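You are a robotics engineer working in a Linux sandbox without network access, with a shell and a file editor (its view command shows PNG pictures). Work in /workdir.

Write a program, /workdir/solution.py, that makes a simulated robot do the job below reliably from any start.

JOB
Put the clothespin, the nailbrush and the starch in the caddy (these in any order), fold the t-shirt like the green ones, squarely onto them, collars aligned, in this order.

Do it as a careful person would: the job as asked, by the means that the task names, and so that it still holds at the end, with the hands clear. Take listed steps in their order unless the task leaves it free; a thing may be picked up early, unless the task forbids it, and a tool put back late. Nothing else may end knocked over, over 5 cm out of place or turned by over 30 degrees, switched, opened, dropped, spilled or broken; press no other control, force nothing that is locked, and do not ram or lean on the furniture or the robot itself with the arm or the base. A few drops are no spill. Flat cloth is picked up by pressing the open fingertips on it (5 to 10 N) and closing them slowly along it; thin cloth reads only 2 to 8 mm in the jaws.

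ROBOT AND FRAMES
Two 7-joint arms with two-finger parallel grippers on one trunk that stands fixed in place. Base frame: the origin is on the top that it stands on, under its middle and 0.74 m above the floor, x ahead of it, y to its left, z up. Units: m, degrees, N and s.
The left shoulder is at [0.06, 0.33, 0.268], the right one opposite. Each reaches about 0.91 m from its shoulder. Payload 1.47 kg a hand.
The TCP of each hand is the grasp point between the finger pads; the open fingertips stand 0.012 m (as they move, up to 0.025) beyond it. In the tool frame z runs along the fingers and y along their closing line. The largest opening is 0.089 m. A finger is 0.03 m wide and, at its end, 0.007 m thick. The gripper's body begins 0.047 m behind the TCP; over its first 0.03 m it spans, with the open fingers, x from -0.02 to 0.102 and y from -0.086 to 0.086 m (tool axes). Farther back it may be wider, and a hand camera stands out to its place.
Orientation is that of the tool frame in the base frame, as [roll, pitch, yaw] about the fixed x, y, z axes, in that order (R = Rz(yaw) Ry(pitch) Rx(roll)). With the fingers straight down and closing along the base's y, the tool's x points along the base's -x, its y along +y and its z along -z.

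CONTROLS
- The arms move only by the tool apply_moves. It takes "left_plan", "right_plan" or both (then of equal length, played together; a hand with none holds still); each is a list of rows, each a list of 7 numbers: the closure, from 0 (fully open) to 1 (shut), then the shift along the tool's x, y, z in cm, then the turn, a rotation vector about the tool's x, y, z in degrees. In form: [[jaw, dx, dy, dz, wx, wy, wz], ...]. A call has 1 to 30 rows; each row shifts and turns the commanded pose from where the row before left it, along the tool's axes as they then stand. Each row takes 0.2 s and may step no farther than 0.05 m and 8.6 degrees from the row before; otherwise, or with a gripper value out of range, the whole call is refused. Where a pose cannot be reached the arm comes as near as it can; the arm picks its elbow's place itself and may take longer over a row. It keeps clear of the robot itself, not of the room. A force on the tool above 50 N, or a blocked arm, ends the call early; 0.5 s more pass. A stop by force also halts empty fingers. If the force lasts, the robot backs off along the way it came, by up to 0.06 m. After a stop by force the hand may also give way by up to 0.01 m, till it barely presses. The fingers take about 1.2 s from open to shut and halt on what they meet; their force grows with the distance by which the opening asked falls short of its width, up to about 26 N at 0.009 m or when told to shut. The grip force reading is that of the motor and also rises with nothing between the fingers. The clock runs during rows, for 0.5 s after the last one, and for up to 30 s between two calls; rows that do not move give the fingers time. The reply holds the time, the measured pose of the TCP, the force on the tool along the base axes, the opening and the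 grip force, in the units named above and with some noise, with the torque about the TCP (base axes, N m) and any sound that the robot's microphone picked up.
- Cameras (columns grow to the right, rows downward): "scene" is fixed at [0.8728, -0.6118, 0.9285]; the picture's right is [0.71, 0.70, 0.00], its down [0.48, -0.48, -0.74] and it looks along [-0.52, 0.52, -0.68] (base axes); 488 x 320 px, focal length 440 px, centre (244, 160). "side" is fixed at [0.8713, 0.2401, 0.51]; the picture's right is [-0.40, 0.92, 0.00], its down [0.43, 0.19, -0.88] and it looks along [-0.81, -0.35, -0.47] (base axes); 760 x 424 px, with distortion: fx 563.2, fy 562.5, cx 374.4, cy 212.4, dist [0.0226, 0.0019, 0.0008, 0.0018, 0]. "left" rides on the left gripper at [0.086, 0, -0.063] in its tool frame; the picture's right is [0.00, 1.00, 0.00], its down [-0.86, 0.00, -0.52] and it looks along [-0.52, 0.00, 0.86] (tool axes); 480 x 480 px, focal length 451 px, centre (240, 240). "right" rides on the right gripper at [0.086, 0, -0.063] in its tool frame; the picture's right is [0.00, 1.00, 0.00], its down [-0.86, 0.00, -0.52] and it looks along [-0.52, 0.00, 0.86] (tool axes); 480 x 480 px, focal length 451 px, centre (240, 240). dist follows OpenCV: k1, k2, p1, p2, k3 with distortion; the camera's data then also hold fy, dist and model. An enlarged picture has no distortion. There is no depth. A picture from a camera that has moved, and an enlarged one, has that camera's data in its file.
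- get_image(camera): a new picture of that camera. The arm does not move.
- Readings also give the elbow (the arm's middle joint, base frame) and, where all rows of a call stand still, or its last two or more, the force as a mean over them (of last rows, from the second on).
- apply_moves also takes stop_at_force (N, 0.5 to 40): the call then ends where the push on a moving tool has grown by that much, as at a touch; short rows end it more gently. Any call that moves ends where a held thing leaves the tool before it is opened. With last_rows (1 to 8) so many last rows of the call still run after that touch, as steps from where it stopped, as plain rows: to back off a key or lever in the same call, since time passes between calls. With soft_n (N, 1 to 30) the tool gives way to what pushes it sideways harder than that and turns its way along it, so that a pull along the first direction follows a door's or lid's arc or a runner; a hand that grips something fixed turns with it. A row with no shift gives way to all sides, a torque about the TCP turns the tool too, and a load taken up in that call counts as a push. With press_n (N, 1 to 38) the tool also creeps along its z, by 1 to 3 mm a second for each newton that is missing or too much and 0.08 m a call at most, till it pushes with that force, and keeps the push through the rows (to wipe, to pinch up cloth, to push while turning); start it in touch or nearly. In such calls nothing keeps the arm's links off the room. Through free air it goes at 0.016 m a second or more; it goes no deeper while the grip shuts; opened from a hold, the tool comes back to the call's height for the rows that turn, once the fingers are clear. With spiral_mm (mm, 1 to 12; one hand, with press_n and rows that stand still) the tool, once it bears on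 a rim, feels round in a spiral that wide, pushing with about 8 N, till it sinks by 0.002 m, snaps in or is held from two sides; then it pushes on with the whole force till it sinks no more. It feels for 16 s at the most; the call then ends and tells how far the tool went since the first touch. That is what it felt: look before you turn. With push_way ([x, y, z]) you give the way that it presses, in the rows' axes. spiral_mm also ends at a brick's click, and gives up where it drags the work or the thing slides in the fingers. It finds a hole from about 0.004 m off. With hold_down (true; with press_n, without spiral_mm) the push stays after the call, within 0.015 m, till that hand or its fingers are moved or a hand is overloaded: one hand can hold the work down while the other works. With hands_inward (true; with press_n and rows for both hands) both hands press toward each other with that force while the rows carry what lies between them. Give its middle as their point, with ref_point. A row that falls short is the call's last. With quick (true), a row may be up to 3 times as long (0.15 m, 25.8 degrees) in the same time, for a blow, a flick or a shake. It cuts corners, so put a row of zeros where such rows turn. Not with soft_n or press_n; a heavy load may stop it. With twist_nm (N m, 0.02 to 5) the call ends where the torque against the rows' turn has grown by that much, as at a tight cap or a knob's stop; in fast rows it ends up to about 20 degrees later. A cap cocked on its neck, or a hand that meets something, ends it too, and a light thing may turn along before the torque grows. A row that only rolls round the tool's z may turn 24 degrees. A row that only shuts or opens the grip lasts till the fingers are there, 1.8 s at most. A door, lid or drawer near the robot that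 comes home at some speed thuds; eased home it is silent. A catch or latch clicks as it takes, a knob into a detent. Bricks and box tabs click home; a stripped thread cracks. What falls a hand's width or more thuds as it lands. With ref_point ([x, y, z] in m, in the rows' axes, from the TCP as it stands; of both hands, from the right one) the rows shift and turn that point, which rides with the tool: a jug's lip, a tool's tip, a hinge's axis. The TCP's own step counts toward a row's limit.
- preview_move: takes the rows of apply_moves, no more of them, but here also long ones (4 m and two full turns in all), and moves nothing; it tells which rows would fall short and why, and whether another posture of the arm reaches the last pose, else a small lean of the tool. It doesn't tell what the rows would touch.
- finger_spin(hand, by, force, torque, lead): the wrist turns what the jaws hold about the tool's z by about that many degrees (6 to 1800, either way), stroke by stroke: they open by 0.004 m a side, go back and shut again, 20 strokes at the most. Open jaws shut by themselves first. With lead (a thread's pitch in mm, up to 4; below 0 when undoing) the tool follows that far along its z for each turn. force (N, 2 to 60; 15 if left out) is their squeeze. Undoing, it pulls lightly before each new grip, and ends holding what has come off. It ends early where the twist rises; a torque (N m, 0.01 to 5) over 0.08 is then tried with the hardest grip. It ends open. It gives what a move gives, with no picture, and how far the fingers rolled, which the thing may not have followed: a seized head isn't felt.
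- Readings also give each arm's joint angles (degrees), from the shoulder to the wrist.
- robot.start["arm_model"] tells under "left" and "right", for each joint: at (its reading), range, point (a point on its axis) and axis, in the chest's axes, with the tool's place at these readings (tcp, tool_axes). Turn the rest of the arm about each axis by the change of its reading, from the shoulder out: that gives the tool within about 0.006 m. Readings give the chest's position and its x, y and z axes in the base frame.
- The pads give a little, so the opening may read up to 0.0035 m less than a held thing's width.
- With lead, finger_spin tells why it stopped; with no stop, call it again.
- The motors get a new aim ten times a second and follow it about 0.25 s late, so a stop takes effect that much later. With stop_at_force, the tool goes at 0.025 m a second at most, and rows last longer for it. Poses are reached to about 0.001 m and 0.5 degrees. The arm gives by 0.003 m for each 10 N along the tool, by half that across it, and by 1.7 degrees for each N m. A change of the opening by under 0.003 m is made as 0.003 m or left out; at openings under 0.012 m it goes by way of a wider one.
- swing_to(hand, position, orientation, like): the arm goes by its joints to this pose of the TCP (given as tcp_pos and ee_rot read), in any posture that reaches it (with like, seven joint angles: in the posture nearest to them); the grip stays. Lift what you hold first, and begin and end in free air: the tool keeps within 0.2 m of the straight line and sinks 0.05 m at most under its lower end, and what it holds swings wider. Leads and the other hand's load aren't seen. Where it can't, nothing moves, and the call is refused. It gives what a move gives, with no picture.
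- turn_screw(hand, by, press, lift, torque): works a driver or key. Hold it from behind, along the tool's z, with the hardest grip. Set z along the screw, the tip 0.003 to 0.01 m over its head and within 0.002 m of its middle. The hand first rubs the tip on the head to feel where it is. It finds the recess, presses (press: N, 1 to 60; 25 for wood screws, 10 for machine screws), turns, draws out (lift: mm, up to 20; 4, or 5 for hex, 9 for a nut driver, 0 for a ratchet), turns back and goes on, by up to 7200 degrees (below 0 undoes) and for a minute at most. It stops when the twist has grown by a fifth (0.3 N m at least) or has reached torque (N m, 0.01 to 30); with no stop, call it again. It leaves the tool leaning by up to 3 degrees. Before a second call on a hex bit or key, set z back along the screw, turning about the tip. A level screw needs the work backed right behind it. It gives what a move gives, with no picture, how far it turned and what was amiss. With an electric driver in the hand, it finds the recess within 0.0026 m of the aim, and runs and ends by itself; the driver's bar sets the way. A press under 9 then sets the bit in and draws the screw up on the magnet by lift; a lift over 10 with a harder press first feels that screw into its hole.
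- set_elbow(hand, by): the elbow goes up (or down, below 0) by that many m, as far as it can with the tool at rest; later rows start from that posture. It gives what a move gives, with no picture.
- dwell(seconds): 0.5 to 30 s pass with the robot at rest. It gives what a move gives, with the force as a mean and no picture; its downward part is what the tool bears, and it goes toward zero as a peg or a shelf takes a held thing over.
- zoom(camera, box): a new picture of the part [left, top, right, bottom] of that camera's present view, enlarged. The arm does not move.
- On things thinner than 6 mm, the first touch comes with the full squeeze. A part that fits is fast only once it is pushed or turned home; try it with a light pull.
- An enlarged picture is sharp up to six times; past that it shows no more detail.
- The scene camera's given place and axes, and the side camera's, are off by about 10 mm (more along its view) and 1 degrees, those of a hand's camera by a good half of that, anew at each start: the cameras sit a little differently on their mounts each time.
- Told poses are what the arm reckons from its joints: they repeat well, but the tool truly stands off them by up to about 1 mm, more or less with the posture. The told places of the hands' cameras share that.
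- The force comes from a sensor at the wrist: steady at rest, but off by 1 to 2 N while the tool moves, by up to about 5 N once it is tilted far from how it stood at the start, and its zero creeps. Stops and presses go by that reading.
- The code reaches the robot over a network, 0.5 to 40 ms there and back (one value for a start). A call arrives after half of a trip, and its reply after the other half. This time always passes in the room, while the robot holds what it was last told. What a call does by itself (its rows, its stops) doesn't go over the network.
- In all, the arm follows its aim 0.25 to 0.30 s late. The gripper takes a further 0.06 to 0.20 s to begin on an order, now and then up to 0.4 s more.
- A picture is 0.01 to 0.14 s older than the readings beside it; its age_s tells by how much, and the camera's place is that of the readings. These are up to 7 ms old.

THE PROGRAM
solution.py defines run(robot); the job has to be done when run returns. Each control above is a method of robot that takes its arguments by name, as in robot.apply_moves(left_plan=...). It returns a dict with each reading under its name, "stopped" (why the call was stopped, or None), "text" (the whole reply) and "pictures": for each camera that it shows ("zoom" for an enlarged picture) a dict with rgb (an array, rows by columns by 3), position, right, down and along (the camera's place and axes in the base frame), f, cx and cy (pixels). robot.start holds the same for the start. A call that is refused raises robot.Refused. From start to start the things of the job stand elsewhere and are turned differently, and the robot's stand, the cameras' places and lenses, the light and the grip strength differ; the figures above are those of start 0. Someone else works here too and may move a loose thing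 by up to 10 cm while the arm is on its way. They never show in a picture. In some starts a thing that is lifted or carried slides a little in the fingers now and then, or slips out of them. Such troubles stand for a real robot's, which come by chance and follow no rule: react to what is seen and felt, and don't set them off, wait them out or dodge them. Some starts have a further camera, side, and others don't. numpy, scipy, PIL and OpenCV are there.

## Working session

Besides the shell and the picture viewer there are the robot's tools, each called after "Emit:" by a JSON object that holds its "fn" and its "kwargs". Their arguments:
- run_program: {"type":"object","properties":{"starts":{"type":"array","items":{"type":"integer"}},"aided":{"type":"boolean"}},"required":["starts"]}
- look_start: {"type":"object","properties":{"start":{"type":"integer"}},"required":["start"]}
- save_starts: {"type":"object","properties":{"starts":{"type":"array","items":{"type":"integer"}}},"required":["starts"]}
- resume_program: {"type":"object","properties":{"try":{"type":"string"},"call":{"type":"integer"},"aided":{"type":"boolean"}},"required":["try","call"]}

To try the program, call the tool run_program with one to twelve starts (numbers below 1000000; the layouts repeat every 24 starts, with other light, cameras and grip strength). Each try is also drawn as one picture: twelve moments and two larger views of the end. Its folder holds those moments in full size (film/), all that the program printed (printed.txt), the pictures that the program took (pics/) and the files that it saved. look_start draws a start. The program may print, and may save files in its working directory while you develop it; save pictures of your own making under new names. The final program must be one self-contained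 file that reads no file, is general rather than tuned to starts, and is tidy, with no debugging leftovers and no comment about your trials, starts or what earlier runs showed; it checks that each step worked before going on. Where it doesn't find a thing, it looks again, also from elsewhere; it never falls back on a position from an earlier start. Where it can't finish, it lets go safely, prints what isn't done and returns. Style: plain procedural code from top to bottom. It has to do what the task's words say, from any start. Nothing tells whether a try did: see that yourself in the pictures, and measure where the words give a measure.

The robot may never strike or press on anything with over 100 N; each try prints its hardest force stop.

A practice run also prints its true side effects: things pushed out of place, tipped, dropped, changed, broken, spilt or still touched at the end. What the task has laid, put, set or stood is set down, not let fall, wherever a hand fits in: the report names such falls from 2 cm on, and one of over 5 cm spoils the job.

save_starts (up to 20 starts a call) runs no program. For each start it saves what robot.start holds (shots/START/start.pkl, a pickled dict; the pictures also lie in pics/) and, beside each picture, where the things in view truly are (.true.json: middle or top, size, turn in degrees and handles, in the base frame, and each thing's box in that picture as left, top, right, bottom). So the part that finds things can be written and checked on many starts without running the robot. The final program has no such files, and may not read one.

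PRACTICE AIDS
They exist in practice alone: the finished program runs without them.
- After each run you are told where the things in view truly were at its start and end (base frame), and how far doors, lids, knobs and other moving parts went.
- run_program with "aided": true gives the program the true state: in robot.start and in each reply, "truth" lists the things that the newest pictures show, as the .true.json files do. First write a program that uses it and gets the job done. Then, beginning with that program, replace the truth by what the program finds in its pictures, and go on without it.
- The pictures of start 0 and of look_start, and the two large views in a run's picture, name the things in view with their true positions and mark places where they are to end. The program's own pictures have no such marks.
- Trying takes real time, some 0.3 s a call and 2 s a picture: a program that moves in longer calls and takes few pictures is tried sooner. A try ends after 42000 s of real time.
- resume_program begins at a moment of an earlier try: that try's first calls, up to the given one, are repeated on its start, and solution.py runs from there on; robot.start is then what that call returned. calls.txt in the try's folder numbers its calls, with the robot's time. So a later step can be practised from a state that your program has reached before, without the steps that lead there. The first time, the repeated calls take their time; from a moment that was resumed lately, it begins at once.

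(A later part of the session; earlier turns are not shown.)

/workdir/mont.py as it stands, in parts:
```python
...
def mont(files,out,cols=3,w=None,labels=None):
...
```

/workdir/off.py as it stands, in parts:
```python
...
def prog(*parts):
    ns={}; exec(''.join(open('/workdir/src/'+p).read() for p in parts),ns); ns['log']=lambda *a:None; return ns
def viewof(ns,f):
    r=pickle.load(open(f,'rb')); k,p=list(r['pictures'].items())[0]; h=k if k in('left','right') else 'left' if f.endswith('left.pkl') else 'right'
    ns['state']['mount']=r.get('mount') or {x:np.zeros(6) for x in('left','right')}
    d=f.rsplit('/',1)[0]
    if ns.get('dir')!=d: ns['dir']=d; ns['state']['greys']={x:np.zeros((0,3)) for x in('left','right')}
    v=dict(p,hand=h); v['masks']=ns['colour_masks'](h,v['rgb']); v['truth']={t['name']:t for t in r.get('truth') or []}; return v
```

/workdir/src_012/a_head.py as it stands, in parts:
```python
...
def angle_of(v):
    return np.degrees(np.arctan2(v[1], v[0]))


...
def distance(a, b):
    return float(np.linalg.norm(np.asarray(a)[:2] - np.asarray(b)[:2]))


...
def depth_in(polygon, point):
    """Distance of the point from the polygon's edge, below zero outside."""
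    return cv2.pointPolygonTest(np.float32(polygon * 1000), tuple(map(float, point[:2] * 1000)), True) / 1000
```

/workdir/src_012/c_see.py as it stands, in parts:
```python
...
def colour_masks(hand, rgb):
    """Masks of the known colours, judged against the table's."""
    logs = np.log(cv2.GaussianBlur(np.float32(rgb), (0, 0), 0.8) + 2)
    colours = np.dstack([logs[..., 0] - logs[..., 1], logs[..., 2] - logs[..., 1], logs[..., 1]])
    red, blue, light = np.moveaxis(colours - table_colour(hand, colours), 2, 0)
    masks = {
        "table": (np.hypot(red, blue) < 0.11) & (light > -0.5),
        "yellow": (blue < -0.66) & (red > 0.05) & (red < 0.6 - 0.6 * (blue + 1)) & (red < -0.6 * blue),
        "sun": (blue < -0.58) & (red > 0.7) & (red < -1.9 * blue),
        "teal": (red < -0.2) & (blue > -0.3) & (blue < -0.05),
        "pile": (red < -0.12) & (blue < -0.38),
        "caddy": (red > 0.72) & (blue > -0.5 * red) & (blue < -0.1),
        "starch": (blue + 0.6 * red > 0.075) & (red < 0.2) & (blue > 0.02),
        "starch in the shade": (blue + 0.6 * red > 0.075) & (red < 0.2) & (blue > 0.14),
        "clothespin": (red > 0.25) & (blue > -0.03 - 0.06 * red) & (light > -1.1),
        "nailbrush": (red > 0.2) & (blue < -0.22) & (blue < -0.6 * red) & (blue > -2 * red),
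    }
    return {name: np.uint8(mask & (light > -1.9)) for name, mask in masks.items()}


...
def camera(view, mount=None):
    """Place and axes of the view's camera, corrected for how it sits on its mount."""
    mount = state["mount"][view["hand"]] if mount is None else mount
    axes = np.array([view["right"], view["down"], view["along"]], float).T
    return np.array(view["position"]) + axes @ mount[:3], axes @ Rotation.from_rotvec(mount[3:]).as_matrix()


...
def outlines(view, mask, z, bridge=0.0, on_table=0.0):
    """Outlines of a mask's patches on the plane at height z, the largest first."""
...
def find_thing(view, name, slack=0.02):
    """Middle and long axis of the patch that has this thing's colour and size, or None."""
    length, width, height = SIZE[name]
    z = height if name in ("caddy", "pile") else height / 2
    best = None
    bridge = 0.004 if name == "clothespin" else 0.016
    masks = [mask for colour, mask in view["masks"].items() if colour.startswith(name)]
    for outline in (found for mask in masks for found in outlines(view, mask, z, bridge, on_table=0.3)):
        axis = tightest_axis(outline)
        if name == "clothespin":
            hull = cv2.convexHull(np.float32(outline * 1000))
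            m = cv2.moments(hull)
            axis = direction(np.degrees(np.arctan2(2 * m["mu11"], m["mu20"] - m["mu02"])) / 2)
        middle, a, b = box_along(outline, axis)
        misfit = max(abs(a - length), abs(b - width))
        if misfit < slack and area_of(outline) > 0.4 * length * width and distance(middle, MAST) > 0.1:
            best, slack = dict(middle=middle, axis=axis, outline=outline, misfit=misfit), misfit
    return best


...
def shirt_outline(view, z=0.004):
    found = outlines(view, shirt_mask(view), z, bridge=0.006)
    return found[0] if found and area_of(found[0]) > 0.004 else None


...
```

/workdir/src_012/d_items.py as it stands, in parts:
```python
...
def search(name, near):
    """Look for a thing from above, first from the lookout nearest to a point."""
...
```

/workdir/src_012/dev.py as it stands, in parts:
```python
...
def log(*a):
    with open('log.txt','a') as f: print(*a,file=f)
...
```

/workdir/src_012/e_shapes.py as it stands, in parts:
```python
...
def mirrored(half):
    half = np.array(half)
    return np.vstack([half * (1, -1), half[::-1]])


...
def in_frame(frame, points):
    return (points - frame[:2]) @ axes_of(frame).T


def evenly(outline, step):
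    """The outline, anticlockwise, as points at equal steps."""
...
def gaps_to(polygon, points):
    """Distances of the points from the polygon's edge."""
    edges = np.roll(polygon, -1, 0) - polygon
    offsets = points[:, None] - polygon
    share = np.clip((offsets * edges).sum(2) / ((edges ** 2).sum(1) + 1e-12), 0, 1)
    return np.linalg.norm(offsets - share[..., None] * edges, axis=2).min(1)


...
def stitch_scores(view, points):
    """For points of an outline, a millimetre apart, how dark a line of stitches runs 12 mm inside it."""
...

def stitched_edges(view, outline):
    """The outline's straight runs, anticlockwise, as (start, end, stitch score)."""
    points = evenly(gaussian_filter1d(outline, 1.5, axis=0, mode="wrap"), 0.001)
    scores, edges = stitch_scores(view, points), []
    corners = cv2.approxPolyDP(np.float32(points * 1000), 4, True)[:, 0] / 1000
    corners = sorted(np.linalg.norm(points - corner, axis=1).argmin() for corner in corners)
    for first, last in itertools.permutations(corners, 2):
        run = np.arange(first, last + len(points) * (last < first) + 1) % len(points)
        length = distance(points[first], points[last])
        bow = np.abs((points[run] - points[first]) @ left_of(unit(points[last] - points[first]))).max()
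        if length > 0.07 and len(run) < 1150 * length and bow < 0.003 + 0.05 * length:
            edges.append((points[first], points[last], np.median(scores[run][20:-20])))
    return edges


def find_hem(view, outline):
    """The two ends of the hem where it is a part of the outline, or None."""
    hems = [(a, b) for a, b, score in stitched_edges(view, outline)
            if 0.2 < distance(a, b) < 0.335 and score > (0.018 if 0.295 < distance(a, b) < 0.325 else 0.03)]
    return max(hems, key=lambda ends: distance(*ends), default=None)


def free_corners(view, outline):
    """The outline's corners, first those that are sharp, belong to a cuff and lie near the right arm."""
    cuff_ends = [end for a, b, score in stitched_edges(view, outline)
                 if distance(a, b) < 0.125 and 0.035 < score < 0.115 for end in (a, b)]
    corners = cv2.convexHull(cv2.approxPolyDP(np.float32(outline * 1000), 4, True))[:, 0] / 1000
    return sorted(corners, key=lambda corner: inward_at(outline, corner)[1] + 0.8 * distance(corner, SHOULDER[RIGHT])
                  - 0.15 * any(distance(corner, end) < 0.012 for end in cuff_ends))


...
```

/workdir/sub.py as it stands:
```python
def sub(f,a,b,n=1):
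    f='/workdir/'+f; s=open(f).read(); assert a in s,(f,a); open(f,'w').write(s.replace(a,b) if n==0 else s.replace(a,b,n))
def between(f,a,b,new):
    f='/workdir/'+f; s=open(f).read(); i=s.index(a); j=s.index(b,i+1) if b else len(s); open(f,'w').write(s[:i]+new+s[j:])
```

View /workdir/view/a.png

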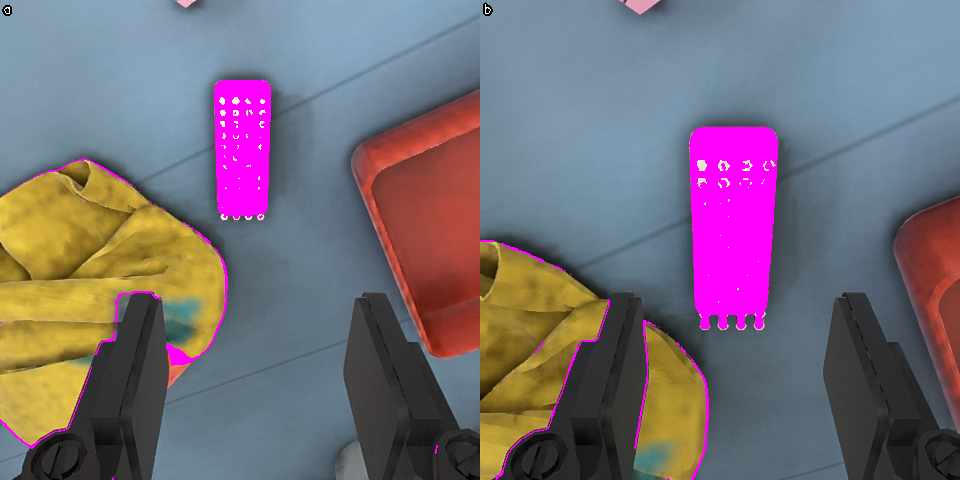

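```bash
cd /workdir; cat > thm.py <<'E'
#!/usr/bin/env python3
# thm.py cols glob... : top-down crops with found hem (red), true hem corners (magenta), cuffs (cyan)
import sys
from off import *
from mont import mont
ns=prog('a_head.py','b_move.py','c_see.py','e_shapes.py'); globals().update(ns)
ims=[];N=[]; S=620; hx,hy=.22,.25
for f in [f for p in sys.argv[2:] for f in sorted(glob.glob('runs/'+p+'.pkl'))]:
    for g in sorted(glob.glob(f.rsplit('/',1)[0]+'/0[1-4]_*left.pkl')): viewof(ns,g)
    v=viewof(ns,f); o=shirt_outline(v); m=(o.min(0)+o.max(0))/2; X,Y=np.arange(hx,-hx,-1/S),np.arange(hy,-hy,-1/S)
    G=m+np.dstack(np.meshgrid(X,Y,indexing='ij')).reshape(-1,2); c,ax=camera(v); r=(np.c_[G,np.full(len(G),.006)]-c)@ax; px=np.float32(r[:,:2]/r[:,2:]*v['f']+239.5).reshape(len(X),len(Y),2)
    im=cv2.remap(v['rgb'],px,None,cv2.INTER_CUBIC)[...,::-1].copy(); q=lambda p:(int((hy-p[1]+m[1])*S),int((hx-p[0]+m[0])*S))
    h=find_hem(v,o); t=v['truth'].get('yellow t-shirt')
    if h is not None:
        for p in h: cv2.circle(im,q(p),6,(0,0,255),1)
    if t:
        for i,p in enumerate(t['own_corners']): cv2.circle(im,q(p),3,(255,0,255) if i<2 else (255,255,0),-1)
        cv2.circle(im,q(t['neck']),3,(0,0,0),-1)
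    ims.append(im); N.append(f.split('start')[1][:-9]+(' %.3f'%distance(*h) if h is not None else ''))
mont(ims,'view/a.png',int(sys.argv[1]),None,N)
E
chmod +x thm.py; ./thm.py 5 '012_*/*_o1_left' '012_start177/*_o2_left'; grep -E "^(tail|span)" runs/012_*/log.txt | cut -c10-200
```

```text
start101/log.txt:tail [0.322 0.099] 0.6 [[0.378, -0.005, 0.055], [0.316, 0.086, 0.002], [0.348, 0.014, 0.001], [0.379, -0.119, 0.191]]
start101/log.txt:span 0.41500000000000004
start101/log.txt:tail [0.384 0.105] 0.6 [[0.297, -0.055, 0.002], [0.414, 0.013, 0.001], [0.306, 0.094, 0.003], [0.363, -0.116, 0.224]]
start101/log.txt:span 0.355
start101/log.txt:tail [0.388 0.148] 0.6 [[0.331, -0.1, 0.002], [0.363, 0.061, 0.002], [0.359, 0.046, 0.001], [0.34, -0.044, 0.248]]
start101/log.txt:span 0.385
start126/log.txt:tail [0.394 0.119] 0.6 [[0.384, 0.018, 0.04], [0.316, -0.044, 0.001], [0.382, 0.111, 0.001], [0.378, -0.102, 0.19]]
start126/log.txt:span 0.44500000000000006
start151/log.txt:tail [0.399 0.059] 0.6 [[0.4, -0.031, 0.029], [0.291, 0.024, 0.002], [0.402, 0.0, 0.001], [0.379, -0.109, 0.186]]
start151/log.txt:span 0.385
start177/log.txt:tail [0.314 0.035] 0.6 [[0.359, -0.037, 0.038], [0.307, 0.029, 0.002], [0.367, -0.026, 0.001], [0.366, -0.146, 0.183]]
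start177/log.txt:span 0.355
start177/log.txt:tail [0.396 0.057] 0.6 [[0.328, -0.078, 0.012], [0.376, -0.032, 0.002], [0.315, 0.066, 0.001], [0.366, -0.152, 0.197]]
start177/log.txt:span 0.355
start204/log.txt:tail [0.424 0.045] 0.6 [[0.354, -0.011, 0.041], [0.3, 0.02, 0.002], [0.421, 0.023, 0.001], [0.38, -0.13, 0.186]]
start204/log.txt:span 0.385
start231/log.txt:tail [0.468 0.068] 0.6 [[0.416, 0.018, 0.026], [0.348, 0.003, 0.001], [0.455, 0.044, 0.001], [0.418, -0.104, 0.193]]
start231/log.txt:span 0.355
start256/log.txt:tail [0.382 0.079] 0.6 [[0.381, 0.028, 0.054], [0.26, 0.047, 0.001], [0.357, 0.03, 0.001], [0.365, -0.067, 0.186]]
start256/log.txt:span 0.385
start285/log.txt:tail [0.474 0.016] 0.6 [[0.438, -0.032, 0.033], [0.319, 0.023, 0.001], [0.413, 0.018, 0.001], [0.413, -0.138, 0.181]]
start285/log.txt:span 0.385
start289/log.txt:tail [0.399 0.124] 0.6 [[0.326, 0.048, 0.045], [0.276, 0.007, 0.002], [0.391, 0.128, 0.002], [0.383, -0.077, 0.19]]
start289/log.txt:span 0.385
start312/log.txt:tail [0.398 0.146] 0.6 [[0.334, 0.059, 0.041], [0.318, 0.029, 0.001], [0.38, 0.128, 0.001], [0.381, -0.058, 0.19]]
start312/log.txt:span 0.385
start50/log.txt:tail [0.426 0.058] 0.6 [[0.383, 0.0, 0.04], [0.273, 0.009, 0.001], [0.386, 0.038, 0.001], [0.378, -0.116, 0.185]]
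start50/log.txt:span 0.385
start75/log.txt:tail [0.422 0.02 ] 0.6 [[0.37, -0.084, 0.04], [0.278, -0.017, 0.002], [0.412, 0.024, 0.011], [0.341, -0.179, 0.182]]
start75/log.txt:span 0.44500000000000006
```

View /workdir/view/a.png

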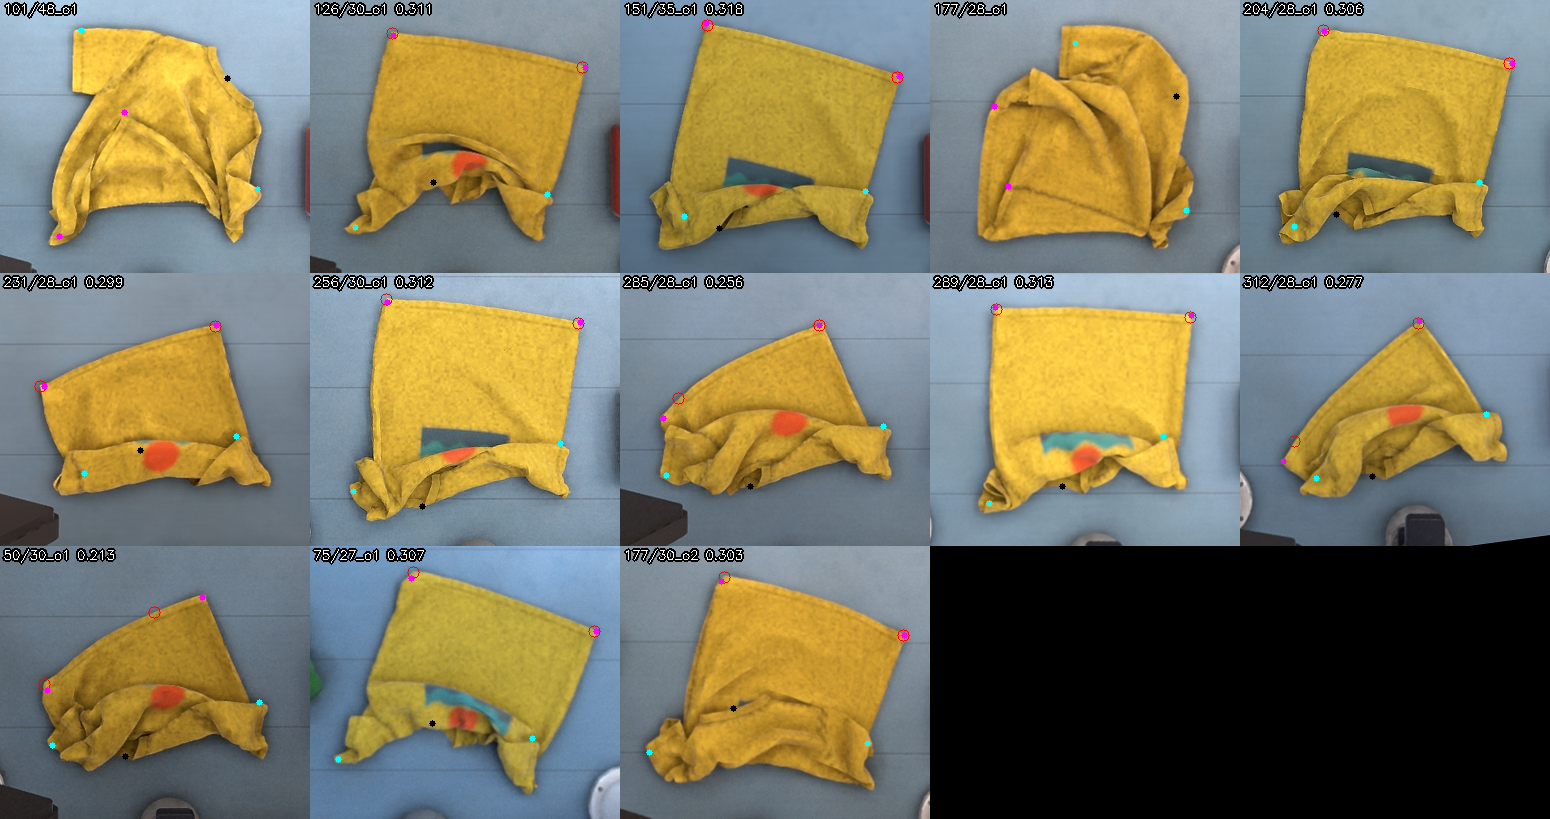

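```bash
cd /workdir; grep -n -B9 -A6 "^NOTDONE" runs/012_start312/log.txt | cut -c1-330; grep -h -A1 "^refused" runs/012_*/log.txt | grep -v "^--" | cut -c1-330
```

```text
123-flat [ 0.073  0.025 11.51 ] work [0.08  0.015 8.164] gap 0.0071 body 1.0 collar 1.0 shoulders 1.0
124-side 1 {'right': [0.05, 0.145], 'left': [0.341, 0.192]}
125-  swung left [  9. -10.   0. 110.   0.  80.  20.] [-25.1, -31.4, 33.0, 152.4, 19.8, 56.5, 4.2] 196.2  [-0.    -0.    -0.    -0.01  -0.216  0.058]
126-  [side1] rows 1 t 197.5 real 9 l [0.369, 0.281, 0.117] [191, 0, 0] F[0.6, 0.2, 0.1] o0.034 g0.0 e-0.02 
127-refused right [ 9.0000e-02  1.8000e-01  1.6000e-01  1.9151e+02 -0.0000e+00 -0.0000e+00
128-  3.0000e-02] it found no way there; nothing moved
129-  [side1] rows 6 t 199.5 real 6 r [0.12, 0.12, 0.146] [196, 0, 0] F[-0.2, 0.0, 0.3] o0.034 g0.0 e-0.03  right hand out of reach, approached as far as the arm can: row 6 (row 6: the arm would meet the other arm; short by 0.063 m and 4.0 degrees)
130-  [side1] rows 2 t 200.3 real 3 r [0.111, 0.14, 0.137] [194, 0, 0] F[-0.5, -0.2, 0.7] o0.034 g0.1 e-0.03  right hand out of reach, approached as far as the arm can: row 1 (row 1: the arm would meet the other arm; short by 0.012 m and 1.0 degrees)
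131-  [side1] rows 4 t 202.8 real 10 l [0.368, 0.281, 0.031] [191, -1, 0] F[0.5, 0.2, -0.2] o0.034 g0.0 e0.06 r [0.096, 0.167, 0.036] [192, 0, -1] F[-1.0, -0.1, 0.3] o0.034 g0.0 e-0.04 stopped in row 4 (left hand): the arm was blocked (arm near the other arm); the commanded pose is now the measured one
132:NOTDONE a move ended early (stopped in row 4 (left hand): the arm was blocked (arm near the other arm); the commanded pose is now the measured one)
133-  [side1] rows 4 t 204.9 real 6 l [0.368, 0.281, 0.142] [191, 0, 0] F[0.7, -0.2, -0.6] o0.0521 g0.0 e-0.02 r [0.097, 0.167, 0.147] [192, 0, 0] F[-0.2, 0.4, 0.5] o0.0521 g0.0 e-0.02 
134-refused left [ 3.700e-01  2.800e-01  1.700e-01  1.915e+02 -3.100e-01  4.000e-02
135-  5.000e-02] it found no way there; nothing moved
136-  [side1] rows 1 t 205.7 real 2 l [0.368, 0.281, 0.142] [191, 0, 0] F[0.6, 0.0, -0.5] o0.0521 g0.0 e-0.02 
137-  swung right [-19. -10.   0. 110.   0.  80. -79.] [-2.1, -22.5, -15.5, 135.5, -6.2, 66.5, -74.1] 209.0  [ 0.    -0.001 -0.001  0.1   -0.124  0.186]
138-  [side1] rows 1 t 210.3 real 12 r [0.399, -0.45, 0.22] [240, 0, 0] F[-0.1, -0.1, 0.5] o0.0887 g0.0 e-0.01 
refused right [ 1.0000e-01  1.7000e-01  1.6000e-01  1.8999e+02 -0.0000e+00 -0.0000e+00
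  3.0000e-02] it found no way there; nothing moved
refused right [ 9.0000e-02  1.8000e-01  1.6000e-01  1.9151e+02 -0.0000e+00 -0.0000e+00
  3.0000e-02] it found no way there; nothing moved
refused left [ 3.700e-01  2.800e-01  1.700e-01  1.915e+02 -3.100e-01  4.000e-02
  5.000e-02] it found no way there; nothing moved
refused right [ 9.0000e-02  1.8000e-01  1.6000e-01  1.9151e+02 -0.0000e+00 -0.0000e+00
  3.0000e-02] it found no way there; nothing moved
refused left [ 1.1000e-01 -1.4000e-01  1.6000e-01  1.7424e+02 -0.0000e+00  0.0000e+00
  3.0000e-02] it found no way there; nothing moved
refused right [ 3.6000e-01 -2.7000e-01  1.6000e-01  1.7424e+02 -0.0000e+00  0.0000e+00
  3.0000e-02] it found no way there; nothing moved
```

```bash
cd /workdir; cat mock1.py | cut -c1-220; cat m10.py | cut -c1-220
```

```text
# kinematic mock with a drawn scene and a capsule model
import pickle,sys,os,numpy as np,cv2,importlib.util,traceback
from scipy.spatial.transform import Rotation as Rot
SH={'left':np.array([0.06,0.33,0.268]),'right':np.array([0.06,-0.33,0.268])}
def caps(h,p,R):
    z=R.apply([0,0,1]); fl=p-0.247*z; f=fl-SH[h]; u=f-(f@z)*z; w=fl-0.076*u/np.linalg.norm(u); d=w-SH[h]; D=np.linalg.norm(d)
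    e=np.arcsin(d[2]/D)+np.arccos(np.clip((D*D-0.0346)/(0.595*D),-1,1)); r=d[:2]/np.linalg.norm(d[:2]); el=SH[h]+0.298*np.r_[r*np.cos(e),np.sin(e)]
    cam=p+R.apply([0.08,0,-0.075]); y=R.apply([0,0.03,0])
    return D,el,[('base',SH[h]*[1,1,0],SH[h],0.06),('upper',SH[h],el,0.055),('fore',el,w,0.047),('wrist',w,fl,0.047),('hand',fl-0.03*z,p-0.15*z,0.045),('grip',p-0.08*z+y,p-0.08*z-y,0.035),('cam',cam,cam-0.02*z,0.025),('f
def seg(a,b,c,d):
    t=np.linspace(0,1,12)[:,None]; return np.linalg.norm((a+(b-a)*t)[:,None]-(c+(d-c)*t)[None],axis=2).min()
def gap(A,B):
    return min((seg(a[1],a[2],b[1],b[2])-a[3]-b[3],a[0],b[0]) for a in A for b in B)
MASTC=[('mast',np.array([-0.03,0,0]),np.array([-0.03,0,0.09]),0.065),('pole',np.array([-0.04,0,0.09]),np.array([-0.06,0,0.8]),0.02)]
COL=dict(yellow=(205,170,45),pile=(55,125,65),caddy=(190,60,45),starch=(55,85,170),nailbrush=(170,130,85),clothespin=(225,135,160),sun=(240,90,45))
def rectp(c,yaw,a,b):
    u=np.array([np.cos(np.radians(yaw)),np.sin(np.radians(yaw))]); v=np.array([-u[1],u[0]])
    return np.array([c[:2]+i*a/2*u+j*b/2*v for i,j in((1,1),(1,-1),(-1,-1),(-1,1))])
class Robot:
    class Refused(Exception): pass
    def __init__(s,n):
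        s.start=pickle.load(open(f'/workdir/shots/{n%24 if n%24<20 else 0}/start.pkl','rb')); s.L=pickle.load(open('/workdir/layouts.pkl','rb'))[n%24]
        s.r={k:v for k,v in s.start.items() if k not in('pictures','arm_model')}; s.t=0; s.T=[]; s.note=''; s.hook=lambda r:None
        g=lambda k,d:s.L.get(k,d); c=g('caddy',dict(centre=[.285,-.185],yaw=90)); p=g('folded green t-shirt',dict(centre=[.39,.6],yaw=75))
        s.scene={'caddy':(rectp(np.array(c['centre']),c['yaw'],.135,.15),.042),'pile':(rectp(np.array(p['centre']),p['yaw'],.189,.225),.036)}
        for k in('starch','nailbrush','clothespin'): t=s.L[k]; s.scene[k]=(rectp(np.array(t['centre']),t['yaw'],*t['size'][:2]),t['size'][2]/2)
        s.scene['yellow']=(np.array(s.L['yellow t-shirt']['centre'][:2])+np.array([[.05,-.105],[.09,0],[.06,.08],[-.02,.1],[-.09,.08],[-.04,-.07]]),.01)
        s.edge=0.5; s.warned=set()
    def warn(s,*a):
        k=(s.m.state.get('tag'),)+a[:-1]
        if k not in s.warned: s.warned.add(k); print('  WARN',*k,a[-1])
    def apply_moves(s,**kw):
        hs=[h for h in SH if h+'_plan' in kw]; n=len(kw[hs[0]+'_plan']); assert 1<=n<=30 and all(len(kw[h+'_plan'])==n for h in hs); f=3 if kw.get('quick') else 1
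        P={h:(np.array(s.r[h+'_tcp_pos']),Rot.from_euler('xyz',s.r[h+'_ee_rot'],degrees=True)) for h in SH}; worst=(1,)
        for i in range(n):
            for h in hs:
                r=kw[h+'_plan'][i]; p,R=P[h]; q=s.r[h+'_joint angles']=list(s.r[h+'_joint angles'])
                assert 0<=r[0]<=1 and np.linalg.norm(r[1:4])<=5*f and np.linalg.norm(r[4:])<=8.6*f,r
                def azyaw(p,R):
                    z=R.apply([0,0,1]); l=Rot.align_vectors([z],[[0,0,-1]])[0]; x=(l.inv()*R).apply([-1,0,0]); w=p-0.247*z*0
                    return np.degrees(np.arctan2(x[1],x[0])-np.arctan2(w[1]-SH[h][1],w[0]-0.06))
                a=azyaw(p,R); p=p+R.apply(r[1:4])/100; R=R*Rot.from_rotvec(r[4:],degrees=True); P[h]=p,R
                q[6]+=((azyaw(p,R)-a+180)%360-180)*(1 if h=='left' else -1)
                if abs(q[6])>168: s.warn('J7',h,(round(q[6]),p.round(2)))
                s.r[h+'_opening']=max(0.089*(1-r[0]),0.02 if s.m.state.get('tag')=='items' else 0.004)
            C={h:caps(h,*P[h]) for h in SH}
            for h in hs:
                if C[h][0]>0.632 or C[h][0]<0.115: s.warn('D',h,(round(C[h][0],3),P[h][0].round(2)))
                if C[h][1][0]<(-0.15 if h=='left' else -0.135): s.warn('elbow',h,(C[h][1].round(2),P[h][0].round(2)))
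                g=min(gap(C[h][2][3:],MASTC),gap(C[h][2][4:],C[h][2][:1]))
                if g[0]<0.015: s.warn('near',h,g[1],g[2],(round(g[0],3),P[h][0].round(2)))
            worst=min(worst,gap(C['left'][2],C['right'][2])+(P['left'][0].round(2).tolist(),P['right'][0].round(2).tolist()))
        if worst[0]<0.03: s.warn('arms',worst[1],worst[2],(round(worst[0],3),worst[3:]))
        for h in hs: s.r[h+'_tcp_pos']=P[h][0].tolist(); s.r[h+'_ee_rot']=P[h][1].as_euler('xyz',degrees=True).tolist()
        d=P['left'][0]-P['right'][0]; F=max(0,np.linalg.norm(d)-0.34)*60*d/np.linalg.norm(d); s.r['left_ft_force']=(-F).round(1).tolist(); s.r['right_ft_force']=F.round(1).tolist()
        s.t+=0.5+0.2*n; s.r['time_s']=round(s.t,1); s.r['stopped']=None; s.r['text']=''
        return dict(s.r,pictures={})
    def get_image(s,camera):
        s.hook(s); h=camera; R=Rot.from_euler('xyz',s.r[h+'_ee_rot'],degrees=True); c=s.r[h+'_tcp_pos']+R.apply([0.086,0,-0.063]); k=np.radians(31)
        A=R.apply([[0,1,0],[-np.cos(k),0,-np.sin(k)],[-np.sin(k),0,np.cos(k)]]); im=np.zeros((480,480,3),'u1'); im[:]=(160,85,75)
        v,u=np.mgrid[:480,:480]; d=np.dstack([(u-239.5)/451,(v-239.5)/451,0*u+1])@A; xy=c[:2]+d[...,:2]*c[2]/np.maximum(-d[...,2:],1e-3)
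        im[(xy[...,0]<s.edge)&(xy[...,0]>s.edge-.7)&(xy[...,1]>-.6)&(xy[...,1]<.8)]=(122,144,160)
        for k,(poly,z) in s.scene.items():
            d=(np.c_[poly,np.full(len(poly),z)]-c)@A.T
            if d[:,2].min()>0.01: cv2.fillPoly(im,[np.int32((d[:,:2]/d[:,2:]*451+239.5)*16)],COL[k.rstrip('0123456789')],cv2.LINE_AA,4)
        return dict(pictures={h:dict(rgb=im,position=c,right=A[0],down=A[1],along=A[2],f=451.,cx=240.,cy=240.)},truth=s.T)
    def zoom(s,camera,box): return dict(pictures={},truth=s.T)
    def preview_move(s,**kw): return dict(text='fine')
    def dwell(s,seconds): s.t+=seconds; return dict(s.r,pictures={},truth=s.T)
def load(k,path='/workdir/solution.py'):
    d=f'/tmp/m_start{k}'; os.system(f'rm -rf {d}'); os.makedirs(d); os.chdir(d)
    sp=importlib.util.spec_from_file_location('sol',path); m=importlib.util.module_from_spec(sp); sp.loader.exec_module(m)
    r=Robot(k); r.m=m; return m,r
import sys; sys.path.insert(0,'/workdir')
from mock1 import *
PL=pickle.load(open('/workdir/places.pkl','rb'))
def hook(s):
    m=s.m; tag=m.state['tag']; W=m.state.get('work')
    def put(P,z=0.005): s.scene['yellow']=(np.array(P),z)
    s.T=[dict(name='yellow t-shirt',centre=[0,0,0],own_corners=[],neck=[0,0,0],lies_open=0,top_z=0)]
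    if tag in('room','back') and 'work' in m.state and s.__dict__.get('slid')!=tag:
        s.slid=tag; s.scene['caddy']=(s.scene['caddy'][0]+s.shift*(1 if tag=='room' else -1),.042)
        for k in('starch','nailbrush','clothespin'): s.scene.pop(k,None)
    if tag=='ends0': put(m.placed(W,[(0.2,-0.1),(0.29,-0.1),(0.3,0.0),(0.26,0.07),(0.22,0.02)]))
    if tag=='o1': put(m.placed(W,[(0.03,-0.14),(0.03,0.14),(0.2,0.17),(0.335,0.155),(0.325,-0.155),(0.2,-0.17)]))
    if tag in('o2',): put(m.placed(W+[0.005,0,2],m.FLAT))
    if tag=='side1': put(m.placed(W+[0.005,0,2],np.minimum(m.FLAT,(1,.092))))
    if tag=='side2': put(m.placed(W+[0.005,0,2],np.clip(m.FLAT,(-1,-.092),(1,.092))))
    if tag=='cross': put(m.placed(W+[0.005,0,2],np.clip(m.FLAT,(0.205,-.092),(1,.092))))
    if tag in('lay','relay','home') and not m.QUICK: put(s.scene['pile'][0]+(0.015*(tag=='lay'),0),0.05)
Robot.set_elbow=lambda s,hand,by:dict(s.r,pictures={})
def swing(s,hand,position,orientation,like):
    s.r[hand+'_joint angles']=like; s.r[hand+'_tcp_pos']=position; s.r[hand+'_ee_rot']=orientation
    if abs(like[6])>170: s.warn('swingJ7',hand,(round(like[6]),np.round(position,2)))
    return s.apply_moves(**{hand+'_plan':[[1-s.m.state['opening'][hand]/0.089,0,0,0,0,0,0]]})
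Robot.swing_to=swing
for k in map(int,sys.argv[1:]):
    m,r=load(k); r.n=k; r.hook=hook; m.calibrate=lambda v:0; P=PL[k%24]; m.MOCK=1
    m.table_outline=lambda v:np.array(P['table'],float); r.edge=P['table'][:,0].max()
    r.scene['pile']=(m.placed(P['pf'],m.FOLDED),.036)
    m.find_hem=lambda v,o:tuple(m.placed(m.state['work'],[(0.325,-0.155),(0.335,0.155)]))
    m.fill_caddy=lambda:[]
    pr=m.plan_room
    def room():
        f,r.shift=pr(); return f,r.shift
    m.plan_room=room
    bp=m.next_push
    def push(*a):
        p,sh=bp(*a); r.scene['pile']=(r.scene['pile'][0]+sh,.036); return p,sh
    m.next_push=push
    print(k,flush=True); m.run(r); sys.stdout.flush(); os.system("grep -A22 Traceback log.txt | tail -8; grep -E 'NOTDONE|^push|^rest' log.txt | cut -c1-60 | tr '\n' '|'; echo")
```

```bash
cd /workdir; grep -c "left the tool" runs/012_*/log.txt | tr '\n' ' '; grep -h "left the tool" runs/012_*/log.txt | cut -c1-30 | sort | uniq -c; cat sub.py; cat them.py | cut -c1-200; cat > /tmp/t2.py <<'E'
import sys,re; sys.path.insert(0,'/workdir')
from off import *
ns=prog('a_head.py','b_move.py','c_see.py','e_shapes.py'); globals().update(ns)
def tips(o,fr):
    l=in_frame(fr,o); l=l[np.abs(l[:,1])<0.095]
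    T=[l[np.argmax(l@(1,0.3*s))] for s in(1,-1)]; return np.mean(T,0),distance(*T)
COL=mirrored([(-0.1,0.09),(-0.024,0.09),(-0.013,0.066),(0,0.053),(-0.008,0.033),(-0.011,0.01)])
def fitc(o,fr):
    l=in_frame(fr,evenly(o,.002)); l=l[(np.abs(l[:,1])<0.08)]; l=l[l[:,0]>l[:,0].max()-0.035]
    best=min((np.minimum(gaps_to(COL,in_frame(np.array([a,b,c]),l)),.003).mean(),a,b,c) for a in l[:,0].max()+np.arange(-.012,.003,.002) for b in np.arange(-.03,.03,.002) for c in(-8,-4,0,4,8))
    return np.array(best[1:3]),best[0]
for d in sorted(glob.glob('runs/012_*')):
    for g in sorted(glob.glob(d+'/0[1-4]_*left.pkl')): viewof(ns,g)
    L=[l for l in open(d+'/log.txt') if l.startswith('flat') and 'body 1.0' in l]
    if not L: continue
    fr=np.array(re.search(r'\[(.*?)\]',L[0]).group(1).split(),float); out=[]
    fs=sorted(glob.glob(d+'/*_o?_left.pkl'))[-1:]+[sorted(glob.glob(d+f'/*_{s}_left.pkl'))[-1] for s in('side1','side2','cross')]
    for f in fs:
        v=viewof(ns,f); o=shirt_outline(v); n=in_frame(fr,np.array([v['truth']['yellow t-shirt']['neck'][:2]]))[0]
        m,w=tips(o,fr); c,e=fitc(o,fr); out.append(f"true {n[0]*1e3:.0f},{n[1]*1e3:3.0f} tips {(m[1]-n[1])*1e3:3.0f} w{w*1e3:.0f} fit {(c[1]-n[1])*1e3:3.0f} e{e*1e3:.1f}")
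    print(d[14:].ljust(3),' | '.join(out))
E
python3 /tmp/t2.py
```

```text
runs/012_start101/log.txt:0 runs/012_start126/log.txt:0 runs/012_start151/log.txt:1 runs/012_start177/log.txt:0 runs/012_start204/log.txt:1 runs/012_start231/log.txt:0 runs/012_start256/log.txt:1 runs/012_start285/log.txt:0 runs/012_start289/log.txt:0 runs/012_start312/log.txt:2 runs/012_start50/log.txt:0 runs/012_start75/log.txt:0       1   [home] rows 1 t 340.6 real 4
      1   [home] rows 1 t 377.9 real 2
      1   [home] rows 1 t 387.8 real 2
      1   [home] rows 1 t 406.4 real 1
      1   [home] rows 1 t 414.8 real 1
def sub(f,a,b,n=1):
    f='/workdir/'+f; s=open(f).read(); assert a in s,(f,a); open(f,'w').write(s.replace(a,b) if n==0 else s.replace(a,b,n))
def between(f,a,b,new):
    f='/workdir/'+f; s=open(f).read(); i=s.index(a); j=s.index(b,i+1) if b else len(s); open(f,'w').write(s[:i]+new+s[j:])
import sys
from off import *
from mont import mont
ns=prog('a_head.py','b_move.py','c_see.py','e_shapes.py'); globals().update(ns)
ims=[];names=[]
def px(v,P,z=0.004):
    pl,ax=camera(v); d=(np.c_[P,np.full(len(P),z)]-pl)@ax; return np.int32(d[:,:2]/d[:,2:]*v['f']+240)
for f in [f for p in sys.argv[1:] for f in sorted(glob.glob('runs/'+p+'.pkl'))]:
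    v=viewof(ns,f); o=shirt_outline(v); im=np.ascontiguousarray(v['rgb'][...,::-1])
    if o is not None:
      for a,b,s in stitched_edges(v,o):
        p=px(v,np.array([a,b]))
        if s>0.012: cv2.line(im,p[0],p[1],(0,0,255) if s>0.03 else (255,0,0),1); cv2.putText(im,f'{s*1000:.0f}/{distance(a,b)*100:.0f}',(p[0]+p[1]*2)//3,0,0.5,(255,255,255),1)
      h=find_hem(v,o)
      if h:
        for p in px(v,np.array(h)): cv2.circle(im,p,7,(255,0,255),2)
    ims.append(cv2.resize(im[40:440,60:460],(360,360),interpolation=cv2.INTER_AREA)); names.append(f.split('start')[1][:-4])
mont(ims,'view/a.png',5,None,names)
126 true 416,  1 tips  -0 w97 fit  -7 e1.4 | true 412,  7 tips   1 w100 fit  -5 e1.3 | true 408,  4 tips   1 w100 fit   2 e1.3 | true 400,  2 tips   0 w101 fit  -6 e1.3
151 true 418,  5 tips  -2 w95 fit   1 e1.4 | true 414, 10 tips  -2 w98 fit   2 e1.3 | true 412,  9 tips  -0 w100 fit  -3 e1.3 | true 403,  9 tips -10 w117 fit  -3 e1.6
177 true 415, 14 tips  -3 w97 fit   2 e1.4 | true 410, 16 tips  -2 w102 fit   2 e1.2 | true 408, 12 tips  -3 w103 fit  -0 e1.0 | true 397, 11 tips -22 w145 fit  -3 e1.2
204 true 413, -3 tips   0 w96 fit   3 e1.5 | true 408,  2 tips  -0 w99 fit   0 e1.2 | true 406, -2 tips  -1 w101 fit  -2 e1.1 | true 398,  1 tips  -9 w118 fit  -3 e1.4
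231 true 412,  7 tips   1 w98 fit  -3 e1.3 | true 408, 13 tips   1 w100 fit  -3 e1.2 | true 405,  9 tips   1 w100 fit  -3 e1.3 | true 399,  9 tips   1 w101 fit  -3 e1.3
256 true 403,  8 tips  -2 w100 fit   0 e1.4 | true 399, 12 tips  -2 w104 fit  -0 e1.2 | true 394, 13 tips  -1 w104 fit  -1 e1.3 | true 389, 11 tips  -1 w101 fit  -1 e1.3
285 true 415, -9 tips   0 w90 fit  -9 e1.5 | true 411, -4 tips   2 w95 fit  -2 e1.3 | true 407, -8 tips   1 w99 fit  -4 e1.3 | true 403, -6 tips  -0 w97 fit  -4 e1.3
289 true 414, -5 tips  -1 w96 fit   5 e1.3 | true 408, -1 tips   0 w100 fit   1 e1.3 | true 405, -3 tips   0 w103 fit  -1 e1.2 | true 397, -2 tips   1 w101 fit  -2 e1.2
312 true 416, -3 tips  -3 w99 fit  -7 e1.3 | true 413, -1 tips  -1 w100 fit   1 e1.4 | true 408, -1 tips  -0 w102 fit  -1 e1.3 | true 401, -0 tips  -9 w116 fit  -2 e1.2
75  true 407,  2 tips  -1 w96 fit  -6 e1.3 | true 403,  6 tips  -0 w99 fit  -4 e1.2 | true 397,  1 tips  -1 w102 fit  -5 e1.3 | true 391,  1 tips  -1 w101 fit  -3 e1.5
```

```bash
cd /workdir; cat > them2.py <<'E'
# hem finder vs truth on all saved overviews
import sys
from off import *
ns=prog('a_head.py','b_move.py','c_see.py','e_shapes.py'); globals().update(ns)
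for f in sorted(glob.glob('runs/009_*/*_o[1-9]_left.pkl')+glob.glob('runs/01[2-9]_*/*_o[1-9]_left.pkl')):
    if ns.get('dir')!=f.rsplit('/',1)[0]:
        for g in sorted(glob.glob(f.rsplit('/',1)[0]+'/0[1-4]_*left.pkl')): viewof(ns,g)
    v=viewof(ns,f); o=shirt_outline(v); t=v['truth'].get('yellow t-shirt')
    if o is None or not t: continue
    C=np.array(t['own_corners'])[:2,:2]; h=find_hem(v,o); clean=distance(*C)>.27 and all(abs(depth_in(o,c))<.012 for c in C)
    if h is not None or clean: print(f[5:-9].replace('_start',' '),'clean' if clean else '-----',None if h is None else [round(1000*min(distance(c,p) for c in C)) for p in h],end=' | ')
E
python3 them2.py; echo; echo; python3 - <<'E'
from sub import *
between('src/e_shapes.py','def stitched_edges','def free_corners','''def stitched_edges(view, outline):
    """The outline's runs without a sharp turn, anticlockwise, as (start, end, length, stitch score)."""
    points = evenly(gaussian_filter1d(outline, 1.5, axis=0, mode="wrap"), 0.001)
    scores, edges = stitch_scores(view, points), []
    corners = cv2.approxPolyDP(np.float32(points * 1000), 4, True)[:, 0] / 1000
    corners = sorted(np.linalg.norm(points - corner, axis=1).argmin() for corner in corners)
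    for first, last in itertools.permutations(corners, 2):
        run = np.arange(first, last + len(points) * (last < first) + 1) % len(points)
        if 70 < len(run) < 335 and len(run) < 1150 * distance(points[first], points[last]):
            slopes = np.unwrap(angle_of((points[run[20:]] - points[run[:-20]]).T), period=360)
            if np.abs(slopes[20:] - slopes[:-20]).max() < 28 and np.ptp(slopes) < 50:
                edges.append((points[first], points[last], len(run) / 1000, np.median(scores[run][20:-20])))
    return edges


def find_hem(view, outline):
    """The two ends of the hem where it is a part of the outline, or None."""
    hems = [(a, b) for a, b, length, score in stitched_edges(view, outline)
            if length > 0.25 and score > (0.018 if 0.295 < length < 0.325 else 0.03)]
    return max(hems, key=lambda ends: distance(*ends), default=None)


''')
sub('src/e_shapes.py','''for a, b, score in stitched_edges(view, outline)
                 if distance(a, b) < 0.125 and''','''for a, b, length, score in stitched_edges(view, outline)
                 if length < 0.125 and''')
E
python3 them2.py
```

```text
009 308/28_o1 clean [1, 2] | 009 308/31_o2 clean None | 009 360/28_o1 clean [7, 1] | 009 360/31_o2 clean [9, 2] | 009 399/30_o2 clean [4, 8] | 009 441/31_o1 clean [4, 2] | 009 441/34_o2 clean None | 009 491/28_o1 clean [4, 3] | 009 491/31_o2 clean None | 009 508/28_o1 clean [3, 8] | 009 575/30_o2 clean [8, 7] | 012 126/30_o1 clean [6, 4] | 012 126/31_o2 clean [9, 8] | 012 151/35_o1 clean [4, 4] | 012 151/36_o2 clean [4, 14] | 012 177/30_o2 clean [3, 8] | 012 177/31_o3 clean [3, 3] | 012 204/28_o1 clean [5, 3] | 012 204/29_o2 clean [11, 7] | 012 231/28_o1 clean [1, 6] | 012 256/30_o1 clean [4, 5] | 012 256/31_o2 clean None | 012 285/28_o1 clean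 [0, 41] | 012 285/29_o2 clean [3, 16] | 012 289/28_o1 clean [4, 4] | 012 289/29_o2 clean None | 012 312/28_o1 clean [4, 37] | 012 312/29_o2 clean [3, 3] | 012 50/30_o1 clean [81, 12] | 012 50/32_o3 ----- [7, 46] | 012 75/27_o1 clean [4, 9] | 012 75/28_o2 clean None | 

009 308/28_o1 clean [1, 2] | 009 308/31_o2 clean None | 009 360/28_o1 clean [7, 1] | 009 360/31_o2 clean [9, 2] | 009 399/30_o2 clean [4, 8] | 009 441/31_o1 clean [4, 2] | 009 441/34_o2 clean None | 009 491/28_o1 clean [4, 3] | 009 491/31_o2 clean None | 009 508/28_o1 clean [3, 8] | 009 575/30_o2 clean [8, 7] | 012 126/30_o1 clean [6, 4] | 012 126/31_o2 clean [9, 8] | 012 151/35_o1 clean [4, 4] | 012 151/36_o2 clean [4, 14] | 012 177/30_o2 clean [3, 8] | 012 177/31_o3 clean [3, 3] | 012 204/28_o1 clean [5, 3] | 012 204/29_o2 clean [11, 7] | 012 231/28_o1 clean [1, 6] | 012 256/30_o1 clean [4, 5] | 012 256/31_o2 clean None | 012 285/28_o1 clean [0, 4] | 012 285/29_o2 clean [3, 16] | 012 289/28_o1 clean [4, 4] | 012 289/29_o2 clean None | 012 312/28_o1 clean [4, 1] | 012 312/29_o2 clean [3, 3] | 012 50/30_o1 clean [4, 12] | 012 50/32_o3 ----- [7, 46] | 012 75/27_o1 clean [4, 9] | 012 75/28_o2 clean None | 
```

```bash
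cd /workdir; python3 titems.py 'runs/012_*/*_items_right.pkl' 2>&1 | tail -22 | cut -c1-150; python3 - <<'E'
from sub import *
sub('src/c_see.py','''    return {name: np.uint8(mask & (light > -1.9)) for name, mask in masks.items()}
''','''    masks = {name: np.uint8(mask & (light > -1.9)) for name, mask in masks.items()}
    shirt = cv2.erode(masks["yellow"] | masks["sun"], np.ones((9, 9)))
    masks["nailbrush"] &= 1 - cv2.dilate(shirt, np.ones((19, 19)))  # the shirt's blurred edge has its colour
    return masks
''')
sub('src/c_see.py','''    bridge = 0.004 if name == "clothespin" else 0.016
    masks = [mask for colour, mask in view["masks"].items() if colour.startswith(name)]
    for outline in (found for mask in masks for found in outlines(view, mask, z, bridge, on_table=0.3)):
''','''    bridges = {"clothespin": [0.004], "nailbrush": [0.016, 0.006]}.get(name, [0.016])
    masks = [mask for colour, mask in view["masks"].items() if colour.startswith(name)]
    for outline in (found for mask in masks for gap in bridges for found in outlines(view, mask, z, gap, on_table=0.3)):
''')
E
echo; python3 titems.py 'runs/012_*/*_items_right.pkl' 'runs/00[89]_*/*_items_right.pkl' 2>&1 | tail -32 | cut -c1-150
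```

```text
BAD 012_start101/15_items_right.pkl nailbrush None 0.15
BAD 012_start101/19_items_right.pkl nailbrush None 0.15
BAD 012_start101/23_items_right.pkl nailbrush None 0.15
BAD 012_start101/27_items_right.pkl nailbrush None 0.15
BAD 012_start101/31_items_right.pkl nailbrush None 0.15
BAD 012_start231/14_items_right.pkl starch None 0.25
BAD 012_start256/15_items_right.pkl nailbrush [11.  0.] 0.15
('clothespin', 'close') 23 / 23 median [3.2 0.2] max [7.5 1.4]
('clothespin', 'far') 58 / 58 median [1.7 0.3] max [3.8 0.7]
('nailbrush', 'close') 28 / 33 median [2.  0.2] max [11.2  0.8]
('nailbrush', 'far') 39 / 39 median [2.7 0.5] max [4.2 1.7]
('starch', 'close') 26 / 27 median [3.1 0.4] max [6.6 2.3]
('starch', 'far') 75 / 75 median [1.5 0.4] max [4.9 2.1]

BAD 008_start21/14_items_right.pkl clothespin [15. 14.] 0.25
BAD 008_start3/12_items_right.pkl clothespin None 0.58
BAD 008_start3/13_items_right.pkl clothespin None 0.58
BAD 008_start3/17_items_right.pkl clothespin None 0.58
BAD 008_start3/20_items_right.pkl clothespin None 0.58
BAD 008_start3/21_items_right.pkl clothespin None 0.58
BAD 008_start8/18_items_right.pkl starch None 0.24
BAD 012_start231/14_items_right.pkl starch None 0.25
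BAD 012_start256/15_items_right.pkl nailbrush [11.  0.] 0.15
('caddy', 'far') 1 / 1 median [0.6 0. ] max [0.6 0. ]
('clothespin', 'close') 75 / 75 median [2.7 0.3] max [15.3 13.9]
('clothespin', 'far') 152 / 157 median [1.4 0.4] max [3.8 1.4]
('nailbrush', 'close') 93 / 93 median [2.  0.3] max [11.2  0.8]
('nailbrush', 'far') 104 / 104 median [2.1 0.5] max [5.5 3.3]
('starch', 'close') 80 / 82 median [2.5 0.3] max [6.6 2.3]
('starch', 'far') 222 / 222 median [1.6 0.4] max [7.9 3.6]
```

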